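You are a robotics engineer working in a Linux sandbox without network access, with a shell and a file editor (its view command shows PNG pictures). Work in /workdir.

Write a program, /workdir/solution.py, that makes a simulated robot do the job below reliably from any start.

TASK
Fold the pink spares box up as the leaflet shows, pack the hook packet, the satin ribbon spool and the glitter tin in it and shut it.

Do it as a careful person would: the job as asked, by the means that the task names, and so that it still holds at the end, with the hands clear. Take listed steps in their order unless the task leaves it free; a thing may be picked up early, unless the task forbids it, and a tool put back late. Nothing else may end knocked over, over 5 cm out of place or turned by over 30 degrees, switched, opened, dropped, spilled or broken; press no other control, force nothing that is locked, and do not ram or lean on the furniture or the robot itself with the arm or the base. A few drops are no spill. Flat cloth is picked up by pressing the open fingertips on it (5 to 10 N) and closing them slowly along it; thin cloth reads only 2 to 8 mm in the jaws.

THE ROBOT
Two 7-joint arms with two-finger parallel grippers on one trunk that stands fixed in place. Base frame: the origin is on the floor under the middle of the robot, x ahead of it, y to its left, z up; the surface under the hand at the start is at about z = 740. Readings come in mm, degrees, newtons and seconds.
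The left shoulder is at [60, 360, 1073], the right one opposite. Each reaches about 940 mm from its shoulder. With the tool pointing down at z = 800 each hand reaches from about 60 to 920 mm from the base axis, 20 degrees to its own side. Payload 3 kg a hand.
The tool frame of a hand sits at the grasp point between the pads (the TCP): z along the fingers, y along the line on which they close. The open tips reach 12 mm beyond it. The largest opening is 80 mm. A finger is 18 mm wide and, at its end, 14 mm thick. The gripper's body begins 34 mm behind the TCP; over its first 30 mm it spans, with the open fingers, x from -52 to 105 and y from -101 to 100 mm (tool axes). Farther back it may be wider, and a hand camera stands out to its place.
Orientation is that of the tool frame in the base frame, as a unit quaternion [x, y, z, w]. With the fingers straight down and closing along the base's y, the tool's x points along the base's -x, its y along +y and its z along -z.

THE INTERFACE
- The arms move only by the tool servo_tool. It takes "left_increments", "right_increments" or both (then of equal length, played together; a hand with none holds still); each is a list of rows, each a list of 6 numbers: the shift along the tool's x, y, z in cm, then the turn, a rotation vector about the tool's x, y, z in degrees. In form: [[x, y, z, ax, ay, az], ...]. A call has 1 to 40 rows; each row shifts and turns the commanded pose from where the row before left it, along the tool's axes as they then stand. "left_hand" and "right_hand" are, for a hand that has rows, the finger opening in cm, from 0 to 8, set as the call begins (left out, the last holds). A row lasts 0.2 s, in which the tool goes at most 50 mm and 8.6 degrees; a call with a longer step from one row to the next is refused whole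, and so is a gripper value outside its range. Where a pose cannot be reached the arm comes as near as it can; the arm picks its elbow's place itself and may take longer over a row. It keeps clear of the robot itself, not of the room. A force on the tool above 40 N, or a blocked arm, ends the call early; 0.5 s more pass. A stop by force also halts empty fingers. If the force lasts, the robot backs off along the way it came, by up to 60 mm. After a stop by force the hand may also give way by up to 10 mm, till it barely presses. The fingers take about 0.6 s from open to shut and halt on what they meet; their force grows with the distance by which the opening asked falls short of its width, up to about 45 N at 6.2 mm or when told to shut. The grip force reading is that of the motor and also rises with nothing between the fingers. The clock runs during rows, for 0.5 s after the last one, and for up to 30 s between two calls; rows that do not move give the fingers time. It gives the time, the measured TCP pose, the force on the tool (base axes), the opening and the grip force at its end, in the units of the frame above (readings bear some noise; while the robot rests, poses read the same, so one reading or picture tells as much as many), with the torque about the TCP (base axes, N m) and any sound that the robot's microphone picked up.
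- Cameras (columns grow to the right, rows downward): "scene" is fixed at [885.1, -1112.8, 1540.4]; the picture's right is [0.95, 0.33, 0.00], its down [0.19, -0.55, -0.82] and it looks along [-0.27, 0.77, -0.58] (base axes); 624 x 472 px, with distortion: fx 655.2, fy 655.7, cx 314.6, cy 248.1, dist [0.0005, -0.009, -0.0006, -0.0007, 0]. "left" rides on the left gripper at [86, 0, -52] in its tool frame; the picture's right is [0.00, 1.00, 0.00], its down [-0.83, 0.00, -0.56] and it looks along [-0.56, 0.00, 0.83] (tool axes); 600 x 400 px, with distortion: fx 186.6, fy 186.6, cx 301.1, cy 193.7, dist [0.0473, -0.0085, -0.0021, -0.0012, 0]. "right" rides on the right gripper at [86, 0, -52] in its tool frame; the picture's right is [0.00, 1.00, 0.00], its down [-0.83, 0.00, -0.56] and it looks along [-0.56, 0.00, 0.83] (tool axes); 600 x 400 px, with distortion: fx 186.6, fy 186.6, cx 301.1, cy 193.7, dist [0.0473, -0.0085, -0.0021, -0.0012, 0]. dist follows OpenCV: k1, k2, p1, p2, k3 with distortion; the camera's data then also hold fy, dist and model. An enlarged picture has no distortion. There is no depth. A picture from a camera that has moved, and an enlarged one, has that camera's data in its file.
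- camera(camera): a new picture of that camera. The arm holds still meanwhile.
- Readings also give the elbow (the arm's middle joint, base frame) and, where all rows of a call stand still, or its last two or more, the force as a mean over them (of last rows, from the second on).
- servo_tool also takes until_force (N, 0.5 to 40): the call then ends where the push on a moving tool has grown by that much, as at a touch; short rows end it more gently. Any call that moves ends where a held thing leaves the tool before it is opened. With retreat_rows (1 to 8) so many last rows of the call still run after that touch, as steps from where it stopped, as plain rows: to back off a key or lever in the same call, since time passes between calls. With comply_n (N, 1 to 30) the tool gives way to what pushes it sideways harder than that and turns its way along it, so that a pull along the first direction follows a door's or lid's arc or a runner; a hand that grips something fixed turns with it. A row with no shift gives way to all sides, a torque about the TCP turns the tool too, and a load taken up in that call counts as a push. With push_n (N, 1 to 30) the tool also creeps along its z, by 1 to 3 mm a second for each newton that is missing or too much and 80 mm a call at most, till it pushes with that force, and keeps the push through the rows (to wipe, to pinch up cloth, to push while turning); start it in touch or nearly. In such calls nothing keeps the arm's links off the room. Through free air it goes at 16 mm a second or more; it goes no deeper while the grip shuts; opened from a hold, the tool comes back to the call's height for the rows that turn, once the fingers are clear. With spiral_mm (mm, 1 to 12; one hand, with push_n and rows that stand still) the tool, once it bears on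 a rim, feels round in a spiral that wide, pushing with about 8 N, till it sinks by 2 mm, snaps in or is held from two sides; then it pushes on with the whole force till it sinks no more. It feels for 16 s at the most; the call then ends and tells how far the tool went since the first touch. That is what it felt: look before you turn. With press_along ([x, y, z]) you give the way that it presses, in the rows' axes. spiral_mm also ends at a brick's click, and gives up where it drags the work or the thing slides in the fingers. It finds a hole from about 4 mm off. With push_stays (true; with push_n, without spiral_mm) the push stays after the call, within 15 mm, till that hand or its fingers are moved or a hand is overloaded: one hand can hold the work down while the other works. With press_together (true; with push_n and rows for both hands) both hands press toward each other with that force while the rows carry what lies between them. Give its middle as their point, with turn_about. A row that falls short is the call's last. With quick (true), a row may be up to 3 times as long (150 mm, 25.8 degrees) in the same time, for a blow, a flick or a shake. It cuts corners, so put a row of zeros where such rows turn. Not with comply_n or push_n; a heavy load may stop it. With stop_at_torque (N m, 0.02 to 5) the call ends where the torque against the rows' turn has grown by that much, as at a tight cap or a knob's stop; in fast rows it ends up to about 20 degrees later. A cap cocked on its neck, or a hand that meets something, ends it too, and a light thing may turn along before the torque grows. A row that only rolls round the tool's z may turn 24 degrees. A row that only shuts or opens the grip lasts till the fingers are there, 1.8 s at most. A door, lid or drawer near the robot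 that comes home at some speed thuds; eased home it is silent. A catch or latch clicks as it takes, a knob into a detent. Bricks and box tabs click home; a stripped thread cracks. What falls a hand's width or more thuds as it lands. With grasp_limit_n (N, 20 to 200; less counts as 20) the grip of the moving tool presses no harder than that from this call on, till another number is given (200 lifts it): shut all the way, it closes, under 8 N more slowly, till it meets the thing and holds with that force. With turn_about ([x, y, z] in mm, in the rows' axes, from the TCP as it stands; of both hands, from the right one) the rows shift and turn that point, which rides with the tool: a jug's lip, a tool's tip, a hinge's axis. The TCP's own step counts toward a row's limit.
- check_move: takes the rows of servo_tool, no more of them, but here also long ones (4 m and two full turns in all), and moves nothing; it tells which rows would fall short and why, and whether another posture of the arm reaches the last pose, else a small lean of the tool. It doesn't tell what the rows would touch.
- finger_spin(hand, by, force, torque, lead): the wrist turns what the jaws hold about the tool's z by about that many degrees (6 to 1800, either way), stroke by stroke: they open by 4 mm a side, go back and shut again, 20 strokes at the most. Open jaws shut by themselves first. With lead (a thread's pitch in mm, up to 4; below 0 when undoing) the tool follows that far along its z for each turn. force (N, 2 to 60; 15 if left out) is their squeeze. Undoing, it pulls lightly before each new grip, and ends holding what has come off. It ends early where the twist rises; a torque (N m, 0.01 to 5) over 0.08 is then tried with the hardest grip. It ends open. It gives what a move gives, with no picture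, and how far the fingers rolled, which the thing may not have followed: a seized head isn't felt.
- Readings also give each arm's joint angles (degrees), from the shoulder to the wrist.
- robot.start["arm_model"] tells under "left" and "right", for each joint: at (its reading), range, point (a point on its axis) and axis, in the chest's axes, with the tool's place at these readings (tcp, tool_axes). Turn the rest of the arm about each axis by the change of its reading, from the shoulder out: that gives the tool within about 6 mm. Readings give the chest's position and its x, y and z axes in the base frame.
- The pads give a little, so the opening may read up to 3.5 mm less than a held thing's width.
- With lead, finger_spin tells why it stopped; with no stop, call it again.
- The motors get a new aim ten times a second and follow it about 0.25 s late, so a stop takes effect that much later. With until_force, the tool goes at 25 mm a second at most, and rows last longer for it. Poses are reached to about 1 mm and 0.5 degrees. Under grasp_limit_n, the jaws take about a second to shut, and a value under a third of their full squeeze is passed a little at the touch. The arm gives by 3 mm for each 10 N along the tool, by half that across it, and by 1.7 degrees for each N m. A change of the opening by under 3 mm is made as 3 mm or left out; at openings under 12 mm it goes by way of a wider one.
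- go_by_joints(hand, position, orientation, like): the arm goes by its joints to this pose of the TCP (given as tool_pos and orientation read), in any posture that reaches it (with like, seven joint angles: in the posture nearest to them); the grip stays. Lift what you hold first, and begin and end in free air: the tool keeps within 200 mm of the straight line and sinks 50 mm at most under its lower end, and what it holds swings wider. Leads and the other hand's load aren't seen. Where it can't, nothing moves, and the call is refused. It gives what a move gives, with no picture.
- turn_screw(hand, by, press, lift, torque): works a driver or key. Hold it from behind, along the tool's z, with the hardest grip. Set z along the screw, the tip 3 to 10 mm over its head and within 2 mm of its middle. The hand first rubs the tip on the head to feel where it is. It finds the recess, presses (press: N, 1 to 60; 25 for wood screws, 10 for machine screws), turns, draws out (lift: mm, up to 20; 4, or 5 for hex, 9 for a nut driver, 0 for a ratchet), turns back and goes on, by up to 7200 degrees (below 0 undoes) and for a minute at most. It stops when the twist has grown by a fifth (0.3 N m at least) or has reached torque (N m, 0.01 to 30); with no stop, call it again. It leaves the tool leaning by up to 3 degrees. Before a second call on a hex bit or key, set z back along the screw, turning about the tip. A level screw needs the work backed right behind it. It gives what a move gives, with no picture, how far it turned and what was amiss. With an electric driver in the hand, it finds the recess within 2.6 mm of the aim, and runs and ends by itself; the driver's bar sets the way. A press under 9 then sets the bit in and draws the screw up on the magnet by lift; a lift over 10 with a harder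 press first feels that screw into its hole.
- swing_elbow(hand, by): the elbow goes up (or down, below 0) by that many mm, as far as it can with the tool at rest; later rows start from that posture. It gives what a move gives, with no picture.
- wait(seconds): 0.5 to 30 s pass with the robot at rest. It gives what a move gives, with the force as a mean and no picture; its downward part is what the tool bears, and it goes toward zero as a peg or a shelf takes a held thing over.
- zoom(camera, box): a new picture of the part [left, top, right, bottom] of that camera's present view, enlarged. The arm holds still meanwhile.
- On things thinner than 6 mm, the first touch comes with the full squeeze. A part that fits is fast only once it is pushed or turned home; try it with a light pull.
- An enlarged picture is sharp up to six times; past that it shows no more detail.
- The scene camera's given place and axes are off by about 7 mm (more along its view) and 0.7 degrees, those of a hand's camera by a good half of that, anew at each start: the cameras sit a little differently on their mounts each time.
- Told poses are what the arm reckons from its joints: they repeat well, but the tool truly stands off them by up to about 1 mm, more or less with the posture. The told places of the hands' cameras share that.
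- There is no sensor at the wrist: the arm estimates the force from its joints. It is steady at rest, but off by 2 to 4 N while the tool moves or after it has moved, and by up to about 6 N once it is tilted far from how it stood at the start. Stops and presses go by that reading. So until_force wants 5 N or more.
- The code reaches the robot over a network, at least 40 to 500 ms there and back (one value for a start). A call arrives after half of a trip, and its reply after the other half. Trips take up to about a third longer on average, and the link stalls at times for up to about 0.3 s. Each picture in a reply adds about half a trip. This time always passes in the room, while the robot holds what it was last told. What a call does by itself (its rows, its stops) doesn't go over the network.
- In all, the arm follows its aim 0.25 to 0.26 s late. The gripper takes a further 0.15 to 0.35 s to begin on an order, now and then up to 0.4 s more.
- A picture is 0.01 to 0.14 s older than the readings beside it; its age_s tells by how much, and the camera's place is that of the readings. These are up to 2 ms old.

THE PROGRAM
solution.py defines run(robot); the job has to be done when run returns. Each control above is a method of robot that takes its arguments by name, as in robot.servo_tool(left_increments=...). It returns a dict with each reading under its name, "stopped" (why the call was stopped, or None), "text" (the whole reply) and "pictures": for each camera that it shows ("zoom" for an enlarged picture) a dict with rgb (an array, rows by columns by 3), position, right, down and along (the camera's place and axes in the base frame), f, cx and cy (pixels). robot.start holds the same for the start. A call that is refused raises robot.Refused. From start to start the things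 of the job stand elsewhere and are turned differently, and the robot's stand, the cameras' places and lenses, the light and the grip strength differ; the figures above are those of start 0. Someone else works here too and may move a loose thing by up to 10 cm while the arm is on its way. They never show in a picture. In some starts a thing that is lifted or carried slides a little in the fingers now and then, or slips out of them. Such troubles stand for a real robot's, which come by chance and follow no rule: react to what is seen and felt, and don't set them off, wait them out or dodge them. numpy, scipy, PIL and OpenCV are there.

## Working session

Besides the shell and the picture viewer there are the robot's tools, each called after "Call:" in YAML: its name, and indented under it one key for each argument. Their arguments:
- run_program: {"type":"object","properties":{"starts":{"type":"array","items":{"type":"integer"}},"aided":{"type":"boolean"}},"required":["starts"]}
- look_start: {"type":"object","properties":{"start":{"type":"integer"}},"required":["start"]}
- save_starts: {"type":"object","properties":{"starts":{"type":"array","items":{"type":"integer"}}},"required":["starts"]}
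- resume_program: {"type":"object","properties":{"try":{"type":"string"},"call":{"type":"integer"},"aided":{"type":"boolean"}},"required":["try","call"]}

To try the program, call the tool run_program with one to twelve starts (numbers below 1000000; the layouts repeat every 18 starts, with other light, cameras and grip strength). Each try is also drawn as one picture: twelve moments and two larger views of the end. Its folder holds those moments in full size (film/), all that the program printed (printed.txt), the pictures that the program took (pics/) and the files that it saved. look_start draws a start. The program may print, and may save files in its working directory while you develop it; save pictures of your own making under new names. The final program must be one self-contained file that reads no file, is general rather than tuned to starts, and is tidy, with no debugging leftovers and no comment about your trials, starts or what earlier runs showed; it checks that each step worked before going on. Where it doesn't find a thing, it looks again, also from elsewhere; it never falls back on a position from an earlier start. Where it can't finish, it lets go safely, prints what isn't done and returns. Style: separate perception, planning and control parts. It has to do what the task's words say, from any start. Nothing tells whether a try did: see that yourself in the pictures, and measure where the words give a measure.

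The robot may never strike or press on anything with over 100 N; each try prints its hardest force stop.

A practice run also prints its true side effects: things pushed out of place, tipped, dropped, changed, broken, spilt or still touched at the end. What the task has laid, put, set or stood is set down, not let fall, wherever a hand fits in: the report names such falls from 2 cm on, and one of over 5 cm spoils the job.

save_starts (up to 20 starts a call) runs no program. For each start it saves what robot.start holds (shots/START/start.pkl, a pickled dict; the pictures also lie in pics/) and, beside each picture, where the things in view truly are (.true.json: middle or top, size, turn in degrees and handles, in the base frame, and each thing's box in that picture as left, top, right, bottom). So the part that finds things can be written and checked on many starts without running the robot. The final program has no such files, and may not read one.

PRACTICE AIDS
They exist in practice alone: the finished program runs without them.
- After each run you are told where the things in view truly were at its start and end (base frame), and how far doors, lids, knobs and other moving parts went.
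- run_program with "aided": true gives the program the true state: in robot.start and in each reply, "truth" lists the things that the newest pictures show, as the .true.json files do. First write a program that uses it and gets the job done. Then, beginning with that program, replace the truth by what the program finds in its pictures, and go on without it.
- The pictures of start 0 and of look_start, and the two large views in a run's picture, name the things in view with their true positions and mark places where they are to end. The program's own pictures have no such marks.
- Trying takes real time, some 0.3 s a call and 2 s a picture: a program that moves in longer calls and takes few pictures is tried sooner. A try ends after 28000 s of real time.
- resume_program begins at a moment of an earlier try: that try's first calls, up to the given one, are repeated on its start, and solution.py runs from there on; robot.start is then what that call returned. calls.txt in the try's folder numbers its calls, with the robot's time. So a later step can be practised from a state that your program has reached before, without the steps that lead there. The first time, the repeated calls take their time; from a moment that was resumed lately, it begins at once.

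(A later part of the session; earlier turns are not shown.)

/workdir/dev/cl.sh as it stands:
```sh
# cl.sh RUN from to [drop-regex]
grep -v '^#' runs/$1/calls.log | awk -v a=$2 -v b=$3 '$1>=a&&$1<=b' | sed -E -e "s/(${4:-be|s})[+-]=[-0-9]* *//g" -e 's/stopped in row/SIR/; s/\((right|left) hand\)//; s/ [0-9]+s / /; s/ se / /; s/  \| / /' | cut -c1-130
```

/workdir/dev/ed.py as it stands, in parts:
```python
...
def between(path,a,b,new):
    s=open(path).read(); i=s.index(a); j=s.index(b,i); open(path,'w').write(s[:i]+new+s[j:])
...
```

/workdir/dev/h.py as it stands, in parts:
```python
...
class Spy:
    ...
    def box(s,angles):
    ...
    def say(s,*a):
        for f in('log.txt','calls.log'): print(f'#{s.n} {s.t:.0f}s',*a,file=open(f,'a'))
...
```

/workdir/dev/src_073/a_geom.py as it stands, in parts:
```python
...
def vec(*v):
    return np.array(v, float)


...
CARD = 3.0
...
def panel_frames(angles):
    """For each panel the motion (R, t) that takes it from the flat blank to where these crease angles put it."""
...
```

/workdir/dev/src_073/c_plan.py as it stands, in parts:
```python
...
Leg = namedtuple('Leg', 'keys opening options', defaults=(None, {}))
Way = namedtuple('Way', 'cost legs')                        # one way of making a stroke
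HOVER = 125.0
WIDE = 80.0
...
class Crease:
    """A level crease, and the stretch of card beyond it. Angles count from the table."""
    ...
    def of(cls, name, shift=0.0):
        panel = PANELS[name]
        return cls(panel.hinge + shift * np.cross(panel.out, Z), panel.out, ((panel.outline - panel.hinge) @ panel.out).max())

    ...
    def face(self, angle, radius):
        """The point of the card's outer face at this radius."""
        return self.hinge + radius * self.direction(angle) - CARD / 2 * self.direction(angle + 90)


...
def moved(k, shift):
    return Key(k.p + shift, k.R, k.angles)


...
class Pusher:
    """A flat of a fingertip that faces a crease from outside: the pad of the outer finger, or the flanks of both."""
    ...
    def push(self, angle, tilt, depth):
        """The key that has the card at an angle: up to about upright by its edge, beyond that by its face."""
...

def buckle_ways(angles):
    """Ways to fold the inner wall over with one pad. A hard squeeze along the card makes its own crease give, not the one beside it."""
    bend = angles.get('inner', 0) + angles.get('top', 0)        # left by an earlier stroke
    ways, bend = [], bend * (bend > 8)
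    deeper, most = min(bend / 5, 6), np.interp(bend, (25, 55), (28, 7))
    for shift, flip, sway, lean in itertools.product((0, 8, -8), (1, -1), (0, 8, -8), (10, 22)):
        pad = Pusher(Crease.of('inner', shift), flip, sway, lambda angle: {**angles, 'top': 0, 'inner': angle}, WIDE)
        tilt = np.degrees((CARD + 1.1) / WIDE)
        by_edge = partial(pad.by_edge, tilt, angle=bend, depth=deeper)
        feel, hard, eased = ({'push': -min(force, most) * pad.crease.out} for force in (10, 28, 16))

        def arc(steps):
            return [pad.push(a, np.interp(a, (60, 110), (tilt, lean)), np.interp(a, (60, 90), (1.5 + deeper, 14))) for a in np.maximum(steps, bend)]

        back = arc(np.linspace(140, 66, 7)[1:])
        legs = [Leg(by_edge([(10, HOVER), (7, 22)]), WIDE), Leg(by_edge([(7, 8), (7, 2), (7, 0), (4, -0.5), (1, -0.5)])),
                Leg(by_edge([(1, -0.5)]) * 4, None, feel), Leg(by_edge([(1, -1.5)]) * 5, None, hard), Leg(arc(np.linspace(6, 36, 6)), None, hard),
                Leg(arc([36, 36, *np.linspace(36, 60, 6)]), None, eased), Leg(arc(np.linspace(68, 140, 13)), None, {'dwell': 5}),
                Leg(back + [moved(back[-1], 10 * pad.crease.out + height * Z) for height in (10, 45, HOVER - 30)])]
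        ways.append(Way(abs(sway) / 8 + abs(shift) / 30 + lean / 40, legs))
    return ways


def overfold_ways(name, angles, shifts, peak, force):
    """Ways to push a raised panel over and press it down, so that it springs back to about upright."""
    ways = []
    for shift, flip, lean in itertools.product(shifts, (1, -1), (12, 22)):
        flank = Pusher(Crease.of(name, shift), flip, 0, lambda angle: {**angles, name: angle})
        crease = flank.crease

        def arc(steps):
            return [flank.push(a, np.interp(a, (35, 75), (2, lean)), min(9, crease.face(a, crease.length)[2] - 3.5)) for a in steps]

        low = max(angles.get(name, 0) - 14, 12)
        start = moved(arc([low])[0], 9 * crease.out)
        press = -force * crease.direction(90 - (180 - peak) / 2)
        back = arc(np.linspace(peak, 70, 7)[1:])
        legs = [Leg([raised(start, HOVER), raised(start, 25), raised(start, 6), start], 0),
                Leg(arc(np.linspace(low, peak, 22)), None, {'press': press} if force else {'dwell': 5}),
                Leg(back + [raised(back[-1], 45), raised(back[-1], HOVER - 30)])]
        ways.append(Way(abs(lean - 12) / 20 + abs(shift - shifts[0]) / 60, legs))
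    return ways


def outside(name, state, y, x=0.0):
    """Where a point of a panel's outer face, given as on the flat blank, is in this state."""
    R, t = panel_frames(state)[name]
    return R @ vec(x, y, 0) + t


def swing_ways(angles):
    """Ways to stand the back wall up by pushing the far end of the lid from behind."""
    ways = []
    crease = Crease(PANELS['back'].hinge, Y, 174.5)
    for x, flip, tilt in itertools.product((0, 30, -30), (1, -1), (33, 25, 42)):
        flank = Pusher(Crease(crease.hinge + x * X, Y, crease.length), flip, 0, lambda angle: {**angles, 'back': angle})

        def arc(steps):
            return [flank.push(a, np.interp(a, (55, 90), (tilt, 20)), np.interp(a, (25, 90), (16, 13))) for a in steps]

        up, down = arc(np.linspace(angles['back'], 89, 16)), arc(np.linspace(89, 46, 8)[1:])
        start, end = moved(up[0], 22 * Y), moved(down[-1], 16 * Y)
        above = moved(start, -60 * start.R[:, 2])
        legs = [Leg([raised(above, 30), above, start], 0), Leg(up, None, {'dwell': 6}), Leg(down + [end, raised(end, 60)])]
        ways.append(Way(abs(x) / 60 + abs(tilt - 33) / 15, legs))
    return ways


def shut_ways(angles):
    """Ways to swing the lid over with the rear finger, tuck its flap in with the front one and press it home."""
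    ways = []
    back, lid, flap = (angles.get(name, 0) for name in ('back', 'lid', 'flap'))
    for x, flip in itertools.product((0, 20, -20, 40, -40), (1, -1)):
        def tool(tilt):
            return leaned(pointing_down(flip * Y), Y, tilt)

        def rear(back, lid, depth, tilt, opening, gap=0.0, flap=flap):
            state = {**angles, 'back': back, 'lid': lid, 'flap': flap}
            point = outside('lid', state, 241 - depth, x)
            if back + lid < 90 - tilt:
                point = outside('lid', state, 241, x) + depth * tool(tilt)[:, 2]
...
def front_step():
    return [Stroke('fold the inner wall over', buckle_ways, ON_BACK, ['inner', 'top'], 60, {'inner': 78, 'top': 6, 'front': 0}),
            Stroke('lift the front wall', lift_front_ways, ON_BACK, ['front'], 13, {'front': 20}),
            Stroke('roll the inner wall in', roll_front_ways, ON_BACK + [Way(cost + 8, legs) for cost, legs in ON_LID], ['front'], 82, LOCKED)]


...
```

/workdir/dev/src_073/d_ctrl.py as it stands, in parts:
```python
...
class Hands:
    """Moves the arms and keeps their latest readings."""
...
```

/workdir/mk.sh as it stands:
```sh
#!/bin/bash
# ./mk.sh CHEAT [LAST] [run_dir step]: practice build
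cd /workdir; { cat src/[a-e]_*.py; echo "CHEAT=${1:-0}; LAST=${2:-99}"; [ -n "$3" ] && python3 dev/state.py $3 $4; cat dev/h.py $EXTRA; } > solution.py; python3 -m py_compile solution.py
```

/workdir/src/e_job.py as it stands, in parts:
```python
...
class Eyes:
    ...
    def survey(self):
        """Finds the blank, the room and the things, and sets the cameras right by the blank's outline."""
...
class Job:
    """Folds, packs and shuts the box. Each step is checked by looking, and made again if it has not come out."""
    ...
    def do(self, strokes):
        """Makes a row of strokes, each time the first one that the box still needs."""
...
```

```bash
cd /workdir/dev && export OMP_NUM_THREADS=1 OPENBLAS_NUM_THREADS=1 && cat > e1.py <<'E'
from ed import *
between(c,'def buckle_ways(angles):','def overfold_ways','''def outside(name, state, y, x=0.0):
    """Where a point of a panel's outer face, given as on the flat blank, is in this state."""
    R, t = panel_frames(state)[name]
    return R @ vec(x, y, 0) + t


def buckle_ways(angles):
    """Ways to fold the inner wall over with one pad, from flat or from where an earlier stroke has left it.

    From flat it takes a hard squeeze along the card to make its own crease give, not the one beside it."""
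    ways, crease = [], Crease.of('inner')
    height = outside('inner', angles, crease.face(0, crease.length)[1])[2]
    bend, bite = (np.degrees(np.arcsin(min(height / crease.length, 1))), min(height, 8)) if height > 6 else (0, 0)
    for shift, flip, sway, lean in itertools.product((0, 8, -8), (1, -1), (0, 8, -8), (10, 22)):
        pad = Pusher(Crease.of('inner', shift), flip, sway, lambda angle: {**angles, 'top': 0, 'inner': angle}, WIDE)
        tilt = np.degrees((CARD + 1.1) / WIDE)
        by_edge = partial(pad.by_edge, tilt, angle=bend, depth=bite)
        feel, hard, eased = ({'push': -force * pad.crease.out} for force in (10, 28, 16))

        def arc(steps):
            return [pad.push(a, np.interp(a, (60, 110), (tilt, lean)), np.interp(a, (bend or 60, 90), (bite or 1.5, 14))) for a in steps]

        back = arc(np.linspace(140, 66, 7)[1:])
        legs = [Leg(by_edge([(10, HOVER), (7, 22)]), WIDE), Leg(by_edge([(7, 8), (7, 2), (7, 0), (4, -0.5), (1, -0.5)]))]
        if bend < 22:
            legs += [Leg(by_edge([(1, -0.5)]) * 4, None, feel)]
        if not bend:
            legs += [Leg(by_edge([(1, -1.5)]) * 5, None, hard), Leg(arc(np.linspace(6, 36, 6)), None, hard),
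                     Leg(arc([36, 36, *np.linspace(36, 60, 6)]), None, eased)]
        legs += [Leg(arc(np.linspace(bend, 140, 26) if bend else np.linspace(68, 140, 13)), None, {'dwell': 5}),
                 Leg(back + [moved(back[-1], 10 * pad.crease.out + lift * Z) for lift in (10, 45, HOVER - 30)])]
        ways.append(Way(abs(sway) / 8 + abs(shift) / 30 + lean / 40, legs))
    return ways


''')
s=open(c).read(); blk='''def outside(name, state, y, x=0.0):
    """Where a point of a panel's outer face, given as on the flat blank, is in this state."""
    R, t = panel_frames(state)[name]
    return R @ vec(x, y, 0) + t


'''
i=s.rindex(blk); open(c,'w').write(s[:i]+s[i+len(blk):])
E
python e1.py; grep -c "def outside" ../src/c_plan.py; cat > t1.py <<'E'
exec(open('/workdir/dev/ld.py').read())
for a in ({},{'inner':12},{'inner':2,'top':19,'front':2},{'inner':43}):
    w=buckle_ways(a)[0]; print(a,len(w.legs))
    for l in w.legs[1:-1]: print('  ',list(l.options),*[tuple(k.p[1:].round().astype(int).tolist()) for k in l.keys])
E
python t1.py; grep -n "step 6\|step 7" ../runs/073_start{96,97,103,106}/calls.log; cat state.py
```

```text
1
{} 8
   [] (-142, 22) (-142, 16) (-142, 14) (-139, 14) (-136, 14)
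   ['push'] (-136, 14) (-136, 14) (-136, 14) (-136, 14)
   ['push'] (-136, 13) (-136, 13) (-136, 13) (-136, 13) (-136, 13)
   ['push'] (-134, 18) (-134, 23) (-133, 28) (-131, 33) (-129, 37) (-126, 42)
   ['push'] (-126, 42) (-126, 42) (-126, 42) (-124, 45) (-121, 48) (-118, 51) (-115, 54) (-111, 56)
   ['dwell'] (-105, 57) (-101, 56) (-95, 56) (-91, 55) (-87, 54) (-84, 54) (-80, 54) (-77, 54) (-74, 53) (-70, 51) (-67, 49) (-64, 47) (-62, 44)
{'inner': 12} 5
   [] (-141, 24) (-141, 18) (-141, 16) (-138, 16) (-135, 16)
   ['push'] (-135, 16) (-135, 16) (-135, 16) (-135, 16)
   ['dwell'] (-134, 16) (-133, 20) (-131, 24) (-129, 28) (-127, 31) (-125, 35) (-122, 38) (-119, 40) (-116, 43) (-112, 45) (-108, 47) (-105, 49) (-100, 51) (-96, 52) (-92, 53) (-89, 54) (-86, 54) (-83, 54) (-80, 54) (-78, 54) (-75, 53) (-72, 52) (-69, 50) (-66, 48) (-64, 46) (-62, 44)
{'inner': 2, 'top': 19, 'front': 2} 4
   [] (-136, 38) (-136, 32) (-136, 30) (-133, 29) (-130, 29)
   ['dwell'] (-129, 30) (-127, 33) (-125, 36) (-123, 38) (-120, 41) (-117, 43) (-114, 45) (-111, 46) (-108, 48) (-104, 50) (-101, 51) (-97, 52) (-93, 53) (-90, 53) (-88, 54) (-85, 54) (-83, 54) (-80, 54) (-78, 54) (-75, 53) (-73, 52) (-70, 51) (-68, 49) (-66, 48) (-64, 46) (-62, 44)
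{'inner': 43} 4
   [] (-129, 48) (-129, 42) (-129, 40) (-126, 40) (-123, 40)
   ['dwell'] (-122, 40) (-119, 42) (-117, 44) (-114, 46) (-112, 47) (-109, 48) (-106, 50) (-103, 51) (-100, 52) (-97, 53) (-93, 53) (-91, 54) (-88, 54) (-86, 54) (-84, 54) (-82, 54) (-80, 54) (-78, 54) (-75, 53) (-73, 52) (-71, 51) (-69, 50) (-67, 49) (-65, 47) (-64, 46) (-62, 44)
../runs/073_start96/calls.log:153:#170 step 6 real 581
../runs/073_start97/calls.log:159:#177 step 6 real 654
../runs/073_start103/calls.log:145:#161 step 6 real 574
../runs/073_start106/calls.log:142:#159 step 6 real 555
import sys,pickle,zlib,base64
f=open(f'/workdir/runs/{sys.argv[1]}/data.pkl','rb')
while True:
    d=pickle.load(f)
    if d['kind']=='state' and d['count']==int(sys.argv[2]): break
print('STATE=',base64.b64encode(zlib.compress(pickle.dumps(d)))); print('resume at call',d['n'],file=sys.stderr)
```

```bash
cd /workdir && cat > dev/cut.py <<'E'

# ---- practice only: cuts the first buckle stroke short
_follow=Hands.follow; CUT={}
def follow(H,hand,box,legs):
    if not CUT and len(legs)==8 and np.linalg.norm(legs[3].options.get('push',0))>27:
        CUT['k']=k=int(abs(box.origin[0])*10)%5
        _follow(H,hand,box,legs[:5] if k<2 else legs[:6] if k<4 else legs[:6]+[Leg(legs[6].keys[:4])]); H.robot.say('  CUT',k); return False
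    return _follow(H,hand,box,legs)
Hands.follow=follow
def _run(J):
    J.eyes.survey(); J.do(front_step()[:1])
Job.run=_run
E
EXTRA=dev/cut.py ./mk.sh 0
```

```text
(no output)
```

Call:
run_program:
  starts: [96,97,103,106,104,92,95,102]
  aided: true

```text
start 96: the program ran to its end; ended at 192 s after 103 calls; force stops 0; side effects: none; picture: runs/074_start96/film.png
truly, at the start (base frame, mm): pink spares box middle [585.0, -195.0, 741.0], turned 70.0 degrees; hook packet middle [818.0, -153.0, 749.0], turned -144.0 degrees; pink spares box inside top [584.0, -195.0, 743.0], turned 70.0 degrees; satin ribbon spool middle [575.0, 57.0, 749.0], turned -163.0 degrees; glitter tin middle [711.0, -16.0, 749.0], turned 64.0 degrees; box leaflet middle [810.0, 83.0, 873.0], turned -45.0 degrees; pink spares box left side middle [546.0, -301.0, 741.0], turned to -0.0 degrees (shut 90.0, open 0.0); pink spares box left back ear middle [460.0, -269.0, 741.0], turned to 0.0 degrees (shut 90.0, open 0.0); pink spares box left front ear middle [633.0, -333.0, 741.0], turned to -0.0 degrees (shut 90.0, open 0.0); pink spares box left lid wing middle [379.0, -227.0, 741.0], turned to 0.0 degrees (shut 90.0, open 0.0); pink spares box back wall middle [499.0, -163.0, 741.0], turned to -0.0 degrees (shut 90.0, open 0.0); pink spares box front wall middle [672.0, -227.0, 741.0], turned to -0.0 degrees (shut 90.0, open 0.0); orange reel cap middle [700.0, -438.0, 749.0], turned 45.0 degrees; pink spares box lid middle [417.0, -133.0, 741.0], turned to -0.0 degrees (shut 90.0, open 0.0); pink spares box wall top middle [699.0, -238.0, 741.0], turned to -0.0 degrees (shut 90.0, open 0.0); teal bobbin middle [742.0, -396.0, 746.0], turned 45.0 degrees
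truly, at the end (base frame, mm): pink spares box middle [580.0, -195.0, 741.0], turned 69.0 degrees; hook packet middle [818.0, -153.0, 749.0], turned -144.0 degrees; pink spares box inside top [578.0, -195.0, 743.0], turned 69.0 degrees; satin ribbon spool middle [575.0, 57.0, 749.0], turned -163.0 degrees; glitter tin middle [711.0, -16.0, 749.0], turned 64.0 degrees; pink spares box left back ear middle [454.0, -267.0, 742.0], turned to 0.0 degrees (shut 90.0, open 0.0); pink spares box left side middle [540.0, -300.0, 742.0], turned to 0.0 degrees (shut 90.0, open 0.0); pink spares box left front ear middle [626.0, -333.0, 742.0], turned to -0.0 degrees (shut 90.0, open 0.0); pink spares box left lid wing middle [374.0, -224.0, 742.0], turned to 0.1 degrees (shut 90.0, open 0.0); orange reel cap middle [700.0, -438.0, 749.0], turned 45.0 degrees; pink spares box back wall middle [494.0, -162.0, 741.0], turned to 0.0 degrees (shut 90.0, open 0.0)
truly, parts that move: pink spares box left side turns from 90 (shut) to 0 (open) degrees: -0 at the start, -0 to -0 on the way, 0 at the end; pink spares box left back ear turns from 90 (shut) to 0 (open) degrees: 0 at the start, 0 to 0 on the way, 0 at the end; pink spares box left front ear turns from 90 (shut) to 0 (open) degrees: -0 at the start, -0 to -0 on the way, -0 at the end; pink spares box left lid wing turns from 90 (shut) to 0 (open) degrees: 0 at the start, 0 to 0.1 on the way, 0.1 at the end; pink spares box back wall turns from 90 (shut) to 0 (open) degrees: -0 at the start, -0 to -0 on the way, 0 at the end; pink spares box front wall turns from 90 (shut) to 0 (open) degrees: -0 at the start, -0.1 to 6.4 on the way, 0.5 at the end; pink spares box lid turns from 90 (shut) to 0 (open) degrees: -0 at the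 start, -0 to -0 on the way, -0 at the end; pink spares box wall top turns from 90 (shut) to 0 (open) degrees: -0 at the start, -1.3 to 14.5 on the way, 1.4 at the end

start 97: the program ran to its end; ended at 217 s after 97 calls; force stops 1, the hardest at 40 N; side effects: none; picture: runs/074_start97/film.png
truly, at the start (base frame, mm): pink spares box middle [673.0, -58.0, 741.0], turned 69.0 degrees; hook packet middle [886.0, -188.0, 749.0], turned -133.0 degrees; pink spares box inside top [671.0, -57.0, 743.0], turned 69.0 degrees; satin ribbon spool middle [686.0, 176.0, 749.0], turned 22.0 degrees; glitter tin middle [856.0, 55.0, 749.0], turned -77.0 degrees; pink spares box left back ear middle [547.0, -129.0, 741.0], turned to 0.0 degrees (shut 90.0, open 0.0); pink spares box left lid wing middle [467.0, -87.0, 741.0], turned to 0.0 degrees (shut 90.0, open 0.0); pink spares box right lid wing middle [539.0, 102.0, 741.0], turned to 0.0 degrees (shut 90.0, open 0.0); pink spares box left side middle [633.0, -163.0, 741.0], turned to -0.0 degrees (shut 90.0, open 0.0); pink spares box lid flap middle [429.0, 36.0, 741.0], turned to 0.0 degrees (shut 90.0, open 0.0); pink spares box right back ear middle [628.0, 79.0, 741.0], turned to 0.0 degrees (shut 90.0, open 0.0); pink spares box lid middle [506.0, 7.0, 741.0], turned to 0.0 degrees (shut 90.0, open 0.0); pink spares box back wall middle [587.0, -25.0, 741.0], turned to -0.0 degrees (shut 90.0, open 0.0); pink spares box left front ear middle [719.0, -196.0, 741.0], turned to -0.0 degrees (shut 90.0, open 0.0); pink spares box right side middle [713.0, 47.0, 741.0], turned to -0.0 degrees (shut 90.0, open 0.0); pink spares box front wall middle [759.0, -91.0, 741.0], turned to -0.0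 degrees (shut 90.0, open 0.0)
truly, at the end (base frame, mm): pink spares box middle [667.0, -57.0, 742.0], turned 68.0 degrees; hook packet middle [886.0, -188.0, 749.0], turned -133.0 degrees; pink spares box inside top [665.0, -57.0, 743.0], turned 68.0 degrees; satin ribbon spool middle [686.0, 176.0, 749.0], turned 22.0 degrees; glitter tin middle [856.0, 55.0, 749.0], turned -77.0 degrees; pink spares box left back ear middle [540.0, -126.0, 742.0], turned to 0.2 degrees (shut 90.0, open 0.0); pink spares box right lid wing middle [536.0, 105.0, 742.0], turned to 0.3 degrees (shut 90.0, open 0.0); pink spares box left lid wing middle [460.0, -82.0, 742.0], turned to 0.1 degrees (shut 90.0, open 0.0); pink spares box left side middle [625.0, -161.0, 742.0], turned to 0.0 degrees (shut 90.0, open 0.0); pink spares box lid flap middle [425.0, 42.0, 742.0], turned to 0.2 degrees (shut 90.0, open 0.0)
truly, parts that move: pink spares box left back ear turns from 90 (shut) to 0 (open) degrees: 0 at the start, 0 to 0.2 on the way, 0.2 at the end; pink spares box left lid wing turns from 90 (shut) to 0 (open) degrees: 0 at the start, 0 to 0.1 on the way, 0.1 at the end; pink spares box right lid wing turns from 90 (shut) to 0 (open) degrees: 0 at the start, 0 to 0.3 on the way, 0.3 at the end; pink spares box left side turns from 90 (shut) to 0 (open) degrees: -0 at the start, -0 to -0 on the way, 0 at the end; pink spares box lid flap turns from 90 (shut) to 0 (open) degrees: 0 at the start, 0 to 0.2 on the way, 0.2 at the end; pink spares box right back ear turns from 90 (shut) to 0 (open) degrees: 0 at the start, 0 to 0.2 on the way, 0.2 at the end; pink spares box lid turns from 90 (shut) to 0 (open) degrees: 0 at the start, 0 to 0 on the way, 0 at the end; pink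 spares box back wall turns from 90 (shut) to 0 (open) degrees: -0 at the start, -0 to -0 on the way, -0 at the end

start 103: the program ran to its end; ended at 185 s after 92 calls; force stops 0; side effects: none; picture: runs/074_start103/film.png
truly, at the start (base frame, mm): pink spares box middle [622.0, -192.0, 741.0], turned 51.0 degrees; hook packet middle [785.0, -80.0, 749.0], turned -70.0 degrees; pink spares box inside top [621.0, -191.0, 743.0], turned 51.0 degrees; satin ribbon spool middle [731.0, 1.0, 749.0], turned -166.0 degrees; glitter tin middle [866.0, -118.0, 749.0], turned 18.0 degrees; pink spares box right lid wing middle [546.0, 2.0, 741.0], turned to 0.0 degrees (shut 90.0, open 0.0); pink spares box right back ear middle [622.0, -47.0, 741.0], turned to 0.0 degrees (shut 90.0, open 0.0); box leaflet middle [865.0, 102.0, 873.0], turned -45.0 degrees; pink spares box left side middle [551.0, -279.0, 741.0], turned to -0.0 degrees (shut 90.0, open 0.0); pink spares box left front ear middle [622.0, -337.0, 741.0], turned to -0.0 degrees (shut 90.0, open 0.0); pink spares box lid flap middle [420.0, -26.0, 741.0], turned to 0.0 degrees (shut 90.0, open 0.0); pink spares box lid middle [484.0, -78.0, 741.0], turned to -0.0 degrees (shut 90.0, open 0.0); pink spares box right side middle [693.0, -105.0, 741.0], turned to -0.0 degrees (shut 90.0, open 0.0); pink spares box left back ear middle [480.0, -220.0, 741.0], turned to 0.0 degrees (shut 90.0, open 0.0); pink spares box back wall middle [551.0, -133.0, 741.0], turned to -0.0 degrees (shut 90.0, open 0.0); pink spares box front wall middle [693.0, -251.0, 741.0], turned to -0.0 degrees (shut 90.0, open 0.0)
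truly, at the end (base frame, mm): pink spares box middle [617.0, -189.0, 741.0], turned 49.0 degrees; hook packet middle [785.0, -80.0, 749.0], turned -70.0 degrees; pink spares box inside top [615.0, -188.0, 743.0], turned 49.0 degrees; satin ribbon spool middle [731.0, 1.0, 749.0], turned -166.0 degrees; glitter tin middle [866.0, -118.0, 749.0], turned 18.0 degrees; pink spares box left back ear middle [474.0, -215.0, 742.0], turned to 0.0 degrees (shut 90.0, open 0.0); pink spares box left side middle [544.0, -275.0, 742.0], turned to 0.0 degrees (shut 90.0, open 0.0); pink spares box left lid wing middle [412.0, -148.0, 742.0], turned to 0.1 degrees (shut 90.0, open 0.0); pink spares box left front ear middle [614.0, -335.0, 742.0], turned to 0.0 degrees (shut 90.0, open 0.0); pink spares box back wall middle [546.0, -129.0, 742.0], turned to 0.0 degrees (shut 90.0, open 0.0); pink spares box lid middle [480.0, -73.0, 742.0], turned to -0.0 degrees (shut 90.0, open 0.0); pink spares box inner wall middle [714.0, -273.0, 767.0], turned to 78.8 degrees (shut 90.0, open 0.0); pink spares box front wall middle [687.0, -249.0, 742.0], turned to 0.0 degrees (shut 90.0, open 0.0); pink spares box wall top middle [709.0, -268.0, 742.0], turned to 1.4 degrees (shut 90.0, open 0.0); pink spares box lid flap middle [418.0, -19.0, 742.0], turned to 0.1 degrees (shut 90.0, open 0.0)
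truly, parts that move: pink spares box right lid wing turns from 90 (shut) to 0 (open) degrees: 0 at the start, 0 to 0.2 on the way, 0.2 at the end; pink spares box right back ear turns from 90 (shut) to 0 (open) degrees: 0 at the start, 0 to 0.1 on the way, 0.1 at the end; pink spares box left side turns from 90 (shut) to 0 (open) degrees: -0 at the start, -0 to -0 on the way, 0 at the end; pink spares box left front ear turns from 90 (shut) to 0 (open) degrees: -0 at the start, -0 to -0 on the way, 0 at the end; pink spares box lid flap turns from 90 (shut) to 0 (open) degrees: 0 at the start, 0 to 0.1 on the way, 0.1 at the end; pink spares box lid turns from 90 (shut) to 0 (open) degrees: -0 at the start, -0 to -0 on the way, -0 at the end; pink spares box right side turns from 90 (shut) to 0 (open) degrees: -0 at the start, -0 to 0.1 on the way, 0.1 at the end; pink spares box left back ear turns from 90 (shut) to 0 (open) degrees: 0 at the start, 0 to 0 on the way, 0 at the end

start 106: the program ran to its end; ended at 186 s after 95 calls; force stops 0; side effects: none; picture: runs/074_start106/film.png
truly, at the start (base frame, mm): pink spares box middle [641.0, -159.0, 741.0], turned 38.0 degrees; hook packet middle [920.0, -186.0, 749.0], turned -121.0 degrees; pink spares box inside top [640.0, -158.0, 743.0], turned 38.0 degrees; satin ribbon spool middle [776.0, -9.0, 749.0], turned -44.0 degrees; glitter tin middle [826.0, -74.0, 749.0], turned 60.0 degrees; pink spares box right lid wing middle [607.0, 46.0, 741.0], turned to 0.0 degrees (shut 90.0, open 0.0); box leaflet middle [901.0, 66.0, 873.0], turned -45.0 degrees; pink spares box right back ear middle [671.0, -18.0, 741.0], turned to 0.0 degrees (shut 90.0, open 0.0); pink spares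 box left side middle [553.0, -229.0, 741.0], turned to -0.0 degrees (shut 90.0, open 0.0); pink spares box left front ear middle [610.0, -302.0, 741.0], turned to -0.0 degrees (shut 90.0, open 0.0); pink spares box left back ear middle [496.0, -157.0, 741.0], turned to 0.0 degrees (shut 90.0, open 0.0); pink spares box lid middle [529.0, -19.0, 741.0], turned to -0.0 degrees (shut 90.0, open 0.0); pink spares box right side middle [729.0, -90.0, 741.0], turned to -0.0 degrees (shut 90.0, open 0.0); pink spares box lid flap middle [478.0, 46.0, 741.0], turned to -0.0 degrees (shut 90.0, open 0.0); pink spares box back wall middle [583.0, -87.0, 741.0], turned to -0.0 degrees (shut 90.0, open 0.0); pink spares box front wall middle [698.0, -232.0, 741.0], turned to -0.0 degrees (shut 90.0, open 0.0)
truly, at the end (base frame, mm): pink spares box middle [637.0, -156.0, 742.0], turned 38.0 degrees; hook packet middle [920.0, -186.0, 749.0], turned -121.0 degrees; pink spares box inside top [636.0, -155.0, 743.0], turned 38.0 degrees; satin ribbon spool middle [776.0, -9.0, 749.0], turned -44.0 degrees; glitter tin middle [826.0, -74.0, 749.0], turned 60.0 degrees; pink spares box left side middle [549.0, -225.0, 742.0], turned to 0.1 degrees (shut 90.0, open 0.0); pink spares box left back ear middle [492.0, -153.0, 742.0], turned to 0.1 degrees (shut 90.0, open 0.0); pink spares box left front ear middle [606.0, -298.0, 742.0], turned to 0.0 degrees (shut 90.0, open 0.0); pink spares box left lid wing middle [445.0, -75.0, 742.0], turned to 0.1 degrees (shut 90.0, open 0.0); pink spares box inner wall middle [717.0, -259.0, 767.0], turned to 73.7 degrees (shut 90.0, open 0.0); pink spares box lid flap middle [475.0, 50.0, 742.0], turned to 0.0 degrees (shut 90.0, open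 0.0); pink spares box back wall middle [580.0, -84.0, 742.0], turned to -0.0 degrees (shut 90.0, open 0.0); pink spares box front wall middle [694.0, -229.0, 742.0], turned to 0.8 degrees (shut 90.0, open 0.0); pink spares box wall top middle [712.0, -251.0, 742.0], turned to 1.4 degrees (shut 90.0, open 0.0)
truly, parts that move: pink spares box right lid wing turns from 90 (shut) to 0 (open) degrees: 0 at the start, 0 to 0.2 on the way, 0.2 at the end; pink spares box right back ear turns from 90 (shut) to 0 (open) degrees: 0 at the start, 0 to 0.1 on the way, 0.1 at the end; pink spares box left side turns from 90 (shut) to 0 (open) degrees: -0 at the start, -0 to 0.1 on the way, 0.1 at the end; pink spares box left front ear turns from 90 (shut) to 0 (open) degrees: -0 at the start, -0 to -0 on the way, 0 at the end; pink spares box left back ear turns from 90 (shut) to 0 (open) degrees: 0 at the start, 0 to 0.1 on the way, 0.1 at the end; pink spares box lid turns from 90 (shut) to 0 (open) degrees: -0 at the start, -0 to -0 on the way, -0 at the end; pink spares box right side turns from 90 (shut) to 0 (open) degrees: -0 at the start, -0 to 0.1 on the way, 0.1 at the end; pink spares box lid flap turns from 90 (shut) to 0 (open) degrees: -0 at the start, -0 to -0 on the way, 0 at the end

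start 104: the program ran to its end; ended at 254 s after 106 calls; force stops 0; side effects: none; picture: runs/074_start104/film.png
truly, at the start (base frame, mm): pink spares box middle [461.0, -176.0, 741.0], turned -146.0 degrees; hook packet middle [780.0, -233.0, 749.0], turned 151.0 degrees; pink spares box inside top [462.0, -177.0, 743.0], turned -146.0 degrees; satin ribbon spool middle [636.0, -33.0, 749.0], turned 144.0 degrees; glitter tin middle [749.0, -149.0, 749.0], turned -91.0 degrees; pink spares box left front ear middle [502.0, -37.0, 741.0], turned to -0.0 degrees (shut 90.0, open 0.0); pink spares box right lid wing middle [480.0, -384.0, 741.0], turned to 0.0 degrees (shut 90.0, open 0.0); pink spares box lid middle [562.0, -324.0, 741.0], turned to -0.0 degrees (shut 90.0, open 0.0); pink spares box lid flap middle [608.0, -393.0, 741.0], turned to 0.0 degrees (shut 90.0, open 0.0); pink spares box back wall middle [513.0, -252.0, 741.0], turned to -0.0 degrees (shut 90.0, open 0.0); pink spares box right back ear middle [420.0, -315.0, 741.0], turned to 0.0 degrees (shut 90.0, open 0.0); pink spares box inner wall middle [377.0, -52.0, 741.0], turned to -0.0 degrees (shut 90.0, open 0.0); pink spares box left side middle [554.0, -113.0, 741.0], turned to -0.0 degrees (shut 90.0, open 0.0); box leaflet middle [816.0, 8.0, 873.0], turned -47.0 degrees; pink spares box wall top middle [393.0, -76.0, 741.0], turned to -0.0 degrees (shut 90.0, open 0.0); orange reel cap middle [665.0, -474.0, 749.0], turned 45.0 degrees
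truly, at the end (base frame, mm): pink spares box middle [463.0, -178.0, 741.0], turned -147.0 degrees; hook packet middle [780.0, -233.0, 749.0], turned 151.0 degrees; pink spares box inside top [464.0, -179.0, 743.0], turned -147.0 degrees; satin ribbon spool middle [636.0, -33.0, 749.0], turned 144.0 degrees; glitter tin middle [749.0, -149.0, 749.0], turned -91.0 degrees; pink spares box right back ear middle [420.0, -316.0, 742.0], turned to 0.2 degrees (shut 90.0, open 0.0); pink spares box right lid wing middle [480.0, -385.0, 742.0], turned to 0.3 degrees (shut 90.0, open 0.0); pink spares box back wall middle [514.0, -255.0, 741.0], turned to 0.0 degrees (shut 90.0, open 0.0); pink spares box right side middle [370.0, -240.0, 742.0], turned to 0.2 degrees (shut 90.0, open 0.0); pink spares box lid middle [562.0, -327.0, 742.0], turned to 0.0 degrees (shut 90.0, open 0.0); pink spares box right front ear middle [319.0, -162.0, 742.0], turned to 0.0 degrees (shut 90.0, open 0.0); pink spares box lid flap middle [608.0, -396.0, 742.0], turned to 0.1 degrees (shut 90.0, open 0.0); pink spares box left back ear middle [607.0, -192.0, 742.0], turned to 0.2 degrees (shut 90.0, open 0.0); pink spares box inner wall middle [392.0, -70.0, 767.0], turned to 78.5 degrees (shut 90.0, open 0.0); pink spares box front wall middle [412.0, -101.0, 742.0], turned to 0.1 degrees (shut 90.0, open 0.0); pink spares box left lid wing middle [648.0, -274.0, 742.0], turned to 0.1 degrees (shut 90.0, open 0.0)
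truly, parts that move: pink spares box left front ear turns from 90 (shut) to 0 (open) degrees: -0 at the start, -0 to -0 on the way, 0 at the end; pink spares box right lid wing turns from 90 (shut) to 0 (open) degrees: 0 at the start, 0 to 0.3 on the way, 0.3 at the end; pink spares box lid turns from 90 (shut) to 0 (open) degrees: -0 at the start, -0 to -0 on the way, 0 at the end; pink spares box lid flap turns from 90 (shut) to 0 (open) degrees: 0 at the start, 0 to 0.1 on the way, 0.1 at the end; pink spares box back wall turns from 90 (shut) to 0 (open) degrees: -0 at the start, -0 to -0 on the way, 0 at the end; pink spares box right back ear turns from 90 (shut) to 0 (open) degrees: 0 at the start, 0 to 0.2 on the way, 0.2 at the end; pink spares box inner wall turns from 90 (shut) to 0 (open) degrees: -0 at the start, -0 to 134.9 on the way, 78.5 at the end; pink spares box left side turns from 90 (shut) to 0 (open) degrees: -0 at the start, -0 to -0 on the way, 0 at the end

start 92: the program ran to its end; ended at 208 s after 94 calls; force stops 0; side effects: none; picture: runs/074_start92/film.png
truly, at the start (base frame, mm): pink spares box middle [530.0, -121.0, 741.0], turned -152.0 degrees; hook packet middle [796.0, -201.0, 749.0], turned -86.0 degrees; pink spares box inside top [531.0, -122.0, 743.0], turned -152.0 degrees; satin ribbon spool middle [617.0, 54.0, 749.0], turned -31.0 degrees; glitter tin middle [904.0, -161.0, 749.0], turned -31.0 degrees; box leaflet middle [795.0, 101.0, 873.0], turned -45.0 degrees; pink spares box left front ear middle [587.0, 13.0, 741.0], turned to -0.0 degrees (shut 90.0, open 0.0); pink spares box right back ear middle [474.0, -254.0, 741.0], turned to 0.0 degrees (shut 90.0, open 0.0); pink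 spares box right lid wing middle [525.0, -329.0, 741.0], turned to 0.0 degrees (shut 90.0, open 0.0); pink spares box inner wall middle [461.0, 12.0, 741.0], turned to -0.0 degrees (shut 90.0, open 0.0); pink spares box lid middle [613.0, -279.0, 741.0], turned to -0.0 degrees (shut 90.0, open 0.0); pink spares box back wall middle [573.0, -202.0, 741.0], turned to -0.0 degrees (shut 90.0, open 0.0); pink spares box right side middle [431.0, -172.0, 741.0], turned to -0.0 degrees (shut 90.0, open 0.0); pink spares box wall top middle [474.0, -13.0, 741.0], turned to -0.0 degrees (shut 90.0, open 0.0); pink spares box front wall middle [488.0, -39.0, 741.0], turned to -0.0 degrees (shut 90.0, open 0.0); pink spares box lid flap middle [651.0, -353.0, 741.0], turned to 0.0 degrees (shut 90.0, open 0.0)
truly, at the end (base frame, mm): pink spares box middle [532.0, -123.0, 742.0], turned -153.0 degrees; hook packet middle [796.0, -201.0, 749.0], turned -86.0 degrees; pink spares box inside top [533.0, -124.0, 743.0], turned -153.0 degrees; satin ribbon spool middle [617.0, 54.0, 749.0], turned -31.0 degrees; glitter tin middle [904.0, -161.0, 749.0], turned -31.0 degrees; pink spares box right back ear middle [473.0, -255.0, 742.0], turned to 0.2 degrees (shut 90.0, open 0.0); pink spares box right lid wing middle [524.0, -331.0, 742.0], turned to 0.3 degrees (shut 90.0, open 0.0); pink spares box right side middle [432.0, -173.0, 742.0], turned to 0.2 degrees (shut 90.0, open 0.0); pink spares box back wall middle [574.0, -205.0, 742.0], turned to -0.0 degrees (shut 90.0, open 0.0); pink spares box lid middle [613.0, -283.0, 742.0], turned to 0.0 degrees (shut 90.0, open 0.0); pink spares box lid flap middle [650.0, -356.0, 742.0], turned to 0.1 degrees (shut 90.0, open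 0.0); pink spares box right front ear middle [390.0, -91.0, 742.0], turned to -0.0 degrees (shut 90.0, open 0.0); pink spares box front wall middle [490.0, -40.0, 742.0], turned to 0.1 degrees (shut 90.0, open 0.0); pink spares box inner wall middle [474.0, -8.0, 767.0], turned to 77.6 degrees (shut 90.0, open 0.0); pink spares box left lid wing middle [704.0, -240.0, 742.0], turned to 0.1 degrees (shut 90.0, open 0.0); pink spares box left back ear middle [673.0, -154.0, 742.0], turned to 0.1 degrees (shut 90.0, open 0.0)
truly, parts that move: pink spares box left front ear turns from 90 (shut) to 0 (open) degrees: -0 at the start, -0 to -0 on the way, -0 at the end; pink spares box right back ear turns from 90 (shut) to 0 (open) degrees: 0 at the start, 0 to 0.2 on the way, 0.2 at the end; pink spares box right lid wing turns from 90 (shut) to 0 (open) degrees: 0 at the start, 0 to 0.3 on the way, 0.3 at the end; pink spares box inner wall turns from 90 (shut) to 0 (open) degrees: -0 at the start, -0.1 to 134.1 on the way, 77.6 at the end; pink spares box lid turns from 90 (shut) to 0 (open) degrees: -0 at the start, -0 to -0 on the way, 0 at the end; pink spares box back wall turns from 90 (shut) to 0 (open) degrees: -0 at the start, -0 to -0 on the way, -0 at the end; pink spares box right side turns from 90 (shut) to 0 (open) degrees: -0 at the start, -0 to 0.2 on the way, 0.2 at the end; pink spares box wall top turns from 90 (shut) to 0 (open) degrees: -0 at the start, -1.5 to 13.6 on the way, 1.4 at the end

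start 95: the program ran to its end; ended at 231 s after 114 calls; force stops 3, the hardest at 40 N; side effects: none; picture: runs/074_start95/film.png
truly, at the start (base frame, mm): pink spares box middle [528.0, 191.0, 741.0], turned 78.0 degrees; hook packet middle [822.0, 362.0, 749.0], turned 4.0 degrees; pink spares box inside top [526.0, 191.0, 743.0], turned 78.0 degrees; satin ribbon spool middle [581.0, 377.0, 749.0], turned 13.0 degrees; glitter tin middle [690.0, 329.0, 749.0], turned -58.0 degrees; pink spares box right lid wing middle [372.0, 328.0, 741.0], turned to 0.0 degrees (shut 90.0, open 0.0); pink spares box right back ear middle [463.0, 320.0, 741.0], turned to 0.0 degrees (shut 90.0, open 0.0); pink spares box lid middle [353.0, 229.0, 741.0], turned to -0.0 degrees (shut 90.0, open 0.0); pink spares box lid flap middle [273.0, 247.0, 741.0], turned to -0.0 degrees (shut 90.0, open 0.0); pink spares box left side middle [504.0, 81.0, 741.0], turned to -0.0 degrees (shut 90.0, open 0.0); pink spares box back wall middle [438.0, 210.0, 741.0], turned to -0.0 degrees (shut 90.0, open 0.0); pink spares box left back ear middle [414.0, 101.0, 741.0], turned to 0.0 degrees (shut 90.0, open 0.0); box leaflet middle [590.0, 534.0, 873.0], turned 0.0 degrees; pink spares box left front ear middle [594.0, 61.0, 741.0], turned to -0.0 degrees (shut 90.0, open 0.0); pink spares box right side middle [552.0, 300.0, 741.0], turned to -0.0 degrees (shut 90.0, open 0.0); pink spares box left lid wing middle [328.0, 131.0, 741.0], turned to 0.0 degrees (shut 90.0, open 0.0)
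truly, at the end (base frame, mm): pink spares box middle [516.0, 192.0, 741.0], turned 77.0 degrees; hook packet middle [822.0, 362.0, 749.0], turned 4.0 degrees; pink spares box inside top [514.0, 192.0, 743.0], turned 77.0 degrees; satin ribbon spool middle [581.0, 377.0, 749.0], turned 13.0 degrees; glitter tin middle [690.0, 329.0, 749.0], turned -58.0 degrees; pink spares box right back ear middle [452.0, 322.0, 742.0], turned to 0.2 degrees (shut 90.0, open 0.0); pink spares box right lid wing middle [362.0, 332.0, 742.0], turned to 0.3 degrees (shut 90.0, open 0.0); pink spares box back wall middle [426.0, 213.0, 742.0], turned to 0.0 degrees (shut 90.0, open 0.0); pink spares box right side middle [542.0, 301.0, 742.0], turned to 0.2 degrees (shut 90.0, open 0.0); pink spares box lid middle [341.0, 233.0, 741.0], turned to -0.0 degrees (shut 90.0, open 0.0); box leaflet middle [590.0, 534.0, 873.0], turned 0.0 degrees; pink spares box lid flap middle [261.0, 251.0, 741.0], turned to -0.0 degrees (shut 90.0, open 0.0); pink spares box right front ear middle [632.0, 280.0, 742.0], turned to -0.0 degrees (shut 90.0, open 0.0); pink spares box left back ear middle [401.0, 104.0, 742.0], turned to 0.2 degrees (shut 90.0, open 0.0); pink spares box inner wall middle [640.0, 163.0, 767.0], turned to 81.8 degrees (shut 90.0, open 0.0); pink spares box left lid wing middle [316.0, 135.0, 742.0], turned to 0.2 degrees (shut 90.0, open 0.0)
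truly, parts that move: pink spares box right lid wing turns from 90 (shut) to 0 (open) degrees: 0 at the start, 0 to 0.3 on the way, 0.3 at the end; pink spares box right back ear turns from 90 (shut) to 0 (open) degrees: 0 at the start, 0 to 0.2 on the way, 0.2 at the end; pink spares box lid turns from 90 (shut) to 0 (open) degrees: -0 at the start, -0 to -0 on the way, -0 at the end; pink spares box lid flap turns from 90 (shut) to 0 (open) degrees: -0 at the start, -0 to -0 on the way, -0 at the end; pink spares box left side turns from 90 (shut) to 0 (open) degrees: -0 at the start, -0 to 0.2 on the way, 0.2 at the end; pink spares box back wall turns from 90 (shut) to 0 (open) degrees: -0 at the start, -0 to -0 on the way, 0 at the end; pink spares box left back ear turns from 90 (shut) to 0 (open) degrees: 0 at the start, 0 to 0.2 on the way, 0.2 at the end; pink spares box left front ear turns from 90 (shut) to 0 (open) degrees: -0 at the start, -0 to -0 on the way, -0 at the end

start 102: the program ran to its end; ended at 219 s after 103 calls; force stops 0; side effects: none; picture: runs/074_start102/film.png
truly, at the start (base frame, mm): pink spares box middle [577.0, -263.0, 741.0], turned 79.0 degrees; hook packet middle [820.0, -224.0, 749.0], turned 51.0 degrees; pink spares box inside top [575.0, -263.0, 743.0], turned 79.0 degrees; satin ribbon spool middle [582.0, -18.0, 749.0], turned -137.0 degrees; glitter tin middle [704.0, -90.0, 749.0], turned -34.0 degrees; pink spares box right back ear middle [509.0, -135.0, 741.0], turned to 0.0 degrees (shut 90.0, open 0.0); pink spares box right lid wing middle [418.0, -128.0, 741.0], turned to 0.0 degrees (shut 90.0, open 0.0); pink spares box left back ear middle [464.0, -354.0, 741.0], turned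 to 0.0 degrees (shut 90.0, open 0.0); pink spares box left side middle [554.0, -373.0, 741.0], turned to -0.0 degrees (shut 90.0, open 0.0); pink spares box left lid wing middle [378.0, -326.0, 741.0], turned to 0.0 degrees (shut 90.0, open 0.0); pink spares box right side middle [599.0, -153.0, 741.0], turned to -0.0 degrees (shut 90.0, open 0.0); pink spares box back wall middle [486.0, -245.0, 741.0], turned to -0.0 degrees (shut 90.0, open 0.0); pink spares box lid middle [401.0, -227.0, 741.0], turned to -0.0 degrees (shut 90.0, open 0.0); box leaflet middle [805.0, 17.0, 873.0], turned -46.0 degrees; pink spares box left front ear middle [645.0, -391.0, 741.0], turned to -0.0 degrees (shut 90.0, open 0.0); pink spares box front wall middle [667.0, -281.0, 741.0], turned to -0.0 degrees (shut 90.0, open 0.0)
truly, at the end (base frame, mm): pink spares box middle [572.0, -262.0, 742.0], turned 78.0 degrees; hook packet middle [820.0, -224.0, 749.0], turned 51.0 degrees; pink spares box inside top [570.0, -261.0, 743.0], turned 78.0 degrees; satin ribbon spool middle [582.0, -18.0, 749.0], turned -137.0 degrees; glitter tin middle [704.0, -90.0, 749.0], turned -34.0 degrees; pink spares box left back ear middle [459.0, -352.0, 742.0], turned to 0.1 degrees (shut 90.0, open 0.0); pink spares box left lid wing middle [372.0, -322.0, 742.0], turned to 0.2 degrees (shut 90.0, open 0.0); pink spares box left side middle [548.0, -371.0, 742.0], turned to 0.1 degrees (shut 90.0, open 0.0)
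truly, parts that move: pink spares box right back ear turns from 90 (shut) to 0 (open) degrees: 0 at the start, 0 to 0.1 on the way, 0.1 at the end; pink spares box right lid wing turns from 90 (shut) to 0 (open) degrees: 0 at the start, 0 to 0.3 on the way, 0.3 at the end; pink spares box left back ear turns from 90 (shut) to 0 (open) degrees: 0 at the start, 0 to 0.1 on the way, 0.1 at the end; pink spares box left side turns from 90 (shut) to 0 (open) degrees: -0 at the start, -0 to 0.1 on the way, 0.1 at the end; pink spares box left lid wing turns from 90 (shut) to 0 (open) degrees: 0 at the start, 0 to 0.2 on the way, 0.2 at the end; pink spares box right side turns from 90 (shut) to 0 (open) degrees: -0 at the start, -0 to 0.1 on the way, 0.1 at the end; pink spares box back wall turns from 90 (shut) to 0 (open) degrees: -0 at the start, -0 to -0 on the way, 0 at the end; pink spares box lid turns from 90 (shut) to 0 (open) degrees: -0 at the start, -0 to -0 on the way, -0 at the end
```

```bash
cd /workdir; for s in 96 97 103 106 104 92 95 102; do echo == $s; sed -n '/FOLD THE INNER/,$p' runs/074_start$s/log.txt | grep -v "FOLD THE INNER\|end real\|DONE" | cut -c1-100 | head -14; done; sh dev/cl.sh 074_start95 55 70
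```

```text
== 96
#63 115s   CUT 2
#64 117s   FAILED r cost 1 hold [45 104] [10 -0 -2]
#66 117s   see lr moved 4 off 1.0 sup 0.65 inner 2/7 top 3/-1 front 0/0
#74 131s   REVIEW off 0.4 sup 0.83 inner 2/7 top 3/-1 front 0/0
#95 180s   ok r cost 4 hold [45 104] [-10 0 2]
#97 180s   see lr moved 5 off 1.0 sup 0.79 inner 77/79 top 5/1 front -1/0
== 97
#59 127s   CUT 0
#60 129s   FAILED r cost 1 hold [45 104] [-10 0 2]
#62 129s   see lr moved 6 off 0.6 sup 0.72 inner 0/7 top 0/-1 front 1/0
#64 136s ! l stopped in row 2 (left hand): F at 40 N 
#72 153s   REVIEW off 1.2 sup 0.82 inner 0/7 top 1/-1 front 2/0
#91 204s   ok r cost 2 hold [45 104] [10 -0 -2]
#93 204s   see lr moved 4 off 0.9 sup 0.68 inner 77/80 top 5/1 front -1/0
== 103
#59 115s   CUT 2
#60 117s   FAILED r cost 1 hold [52 104] [-10 0 0]
#62 117s   see lr moved 7 off 1.2 sup 0.77 inner 1/10 top 1/-1 front 2/0
#70 133s   REVIEW off 1.1 sup 0.86 inner 1/nan top 1/-1 front 2/0
#86 174s   ok r cost 2 hold [52 104] [10 -0 0]
#88 174s   see lr moved 2 off 0.8 sup 0.74 inner 77/79 top 5/1 front -0/0
== 106
#63 119s   CUT 4
#64 121s   FAILED r cost 1 hold [52 104] [-10 0 0]
#66 121s   see lr moved 5 off 2.2 sup 0.78 inner 41/43 top 5/1 front 0/0
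#75 137s   REVIEW off 1.9 sup 0.81 inner 41/43 top 5/1 front -0/0
#89 176s   ok r cost 1 hold [52 104] [10 -0 0]
#91 176s   see lr moved 2 off 0.6 sup 0.76 inner 74/74 top 0/1 front 1/1
== 104
#60 144s   CUT 3
#61 146s   FAILED l cost 1 hold [52 104] [10 -0 0]
#63 146s   see lr moved 5 off 0.3 sup 0.64 inner 2/17 top 3/-1 front 0/0
#80 188s   REVIEW off 0.5 sup 0.83 inner 2/17 top 3/-1 front 3/0
#97 238s   ok l cost 1 hold [59 104] [-10 0 -2]
#99 238s   see lr moved 2 off 1.0 sup 0.75 inner 77/78 top 5/1 front -1/0
== 92
#54 121s   CUT 0
#55 122s   FAILED l cost 1 hold [52 104] [10 -0 0]
#57 122s   see lr moved 5 off 0.7 sup 0.74 inner 1/8 top 3/-2 front 1/0
#73 156s   REVIEW off 1.1 sup 0.82 inner 1/8 top 3/-2 front 1/0
#87 197s   ok l cost 1 hold [52 104] [-10 0 0]
#89 197s   see lr moved 3 off 0.9 sup 0.81 inner 77/78 top 5/1 front -1/0
== 95
#61 126s ! l stopped in row 3 (right hand): F at 40 N 
#64 130s ! l stopped in row 4 (right hand): F at 40 N 
#66 133s   CUT 4
#67 134s   FAILED l cost 1 hold [52 104] [-10 0 0]
#69 134s   see lr moved 9 off 1.0 sup 0.73 inner -0/0 top -0/0 front 0/0
#83 164s   REVIEW off 0.4 sup 0.85 inner -0/nan top -0/0 front 0/0
#99 198s ! r stopped in row 3 (left hand): F at 40 N 
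#107 219s   ok r cost 2 hold [52 104] [10 -0 0]
#109 219s   see lr moved 7 off 1.3 sup 0.73 inner 78/82 top 6/2 front 1/0
== 102
#63 128s   CUT 4
#64 130s   FAILED r cost 1 hold [45 104] [10 -0 -2]
#66 130s   see lr moved 6 off 0.8 sup 0.69 inner 36/41 top 8/0 front 0/-0
#76 150s   REVIEW off 0.3 sup 0.78 inner 36/41 top 8/0 front -0/-0
#95 202s   ok r cost 3 hold [-52 104] [10 -0 0]
#97 202s   see lr moved 1 off 1.2 sup 0.74 inner 76/75 top 4/1 front -2/1
55 go l 0 [1 -144 139] F [0 1 -2] w80 H25 [529 192 77] 
58 l 4 [-0 -142 37] F [1 2 -1] w80 H24 [529 192 77] 
59 l 5 [0 -136 16] F [0 -3 2] w80 H25 [529 192 77] 
60 l 4 [-0 -132 16] F [1 -6 1] w80 H24 [529 192 77] 
61 l 5 [-0 -129 15] F [-1 2 0] w80 H3 SIR 3 : F at 40 N [525 193 77] 
62 r 4 [55 106 15] F [-10 1 24] w80 H2 [526 195 77] 
63 r 3 [55 106 15] F [3 -1 21] w80 H2 [525 194 77] 
64 l 6 [-0 -126 16] F [-1 1 -2] w80 H9 SIR 4 : F at 40 N [521 194 77] 
65 r 4 [56 107 15] F [-9 0 23] w80 H2 [522 195 77] 
66 r 3 [55 107 15] F [2 -0 24] w80 H2 [522 194 77] 
67 l 5 [-1 -130 133] F [0 1 -2] w80 H24 [522 194 77] 
70 l 11 [231 96 332] F [-0 1 -1] w80 H24 [522 194 77] 
```

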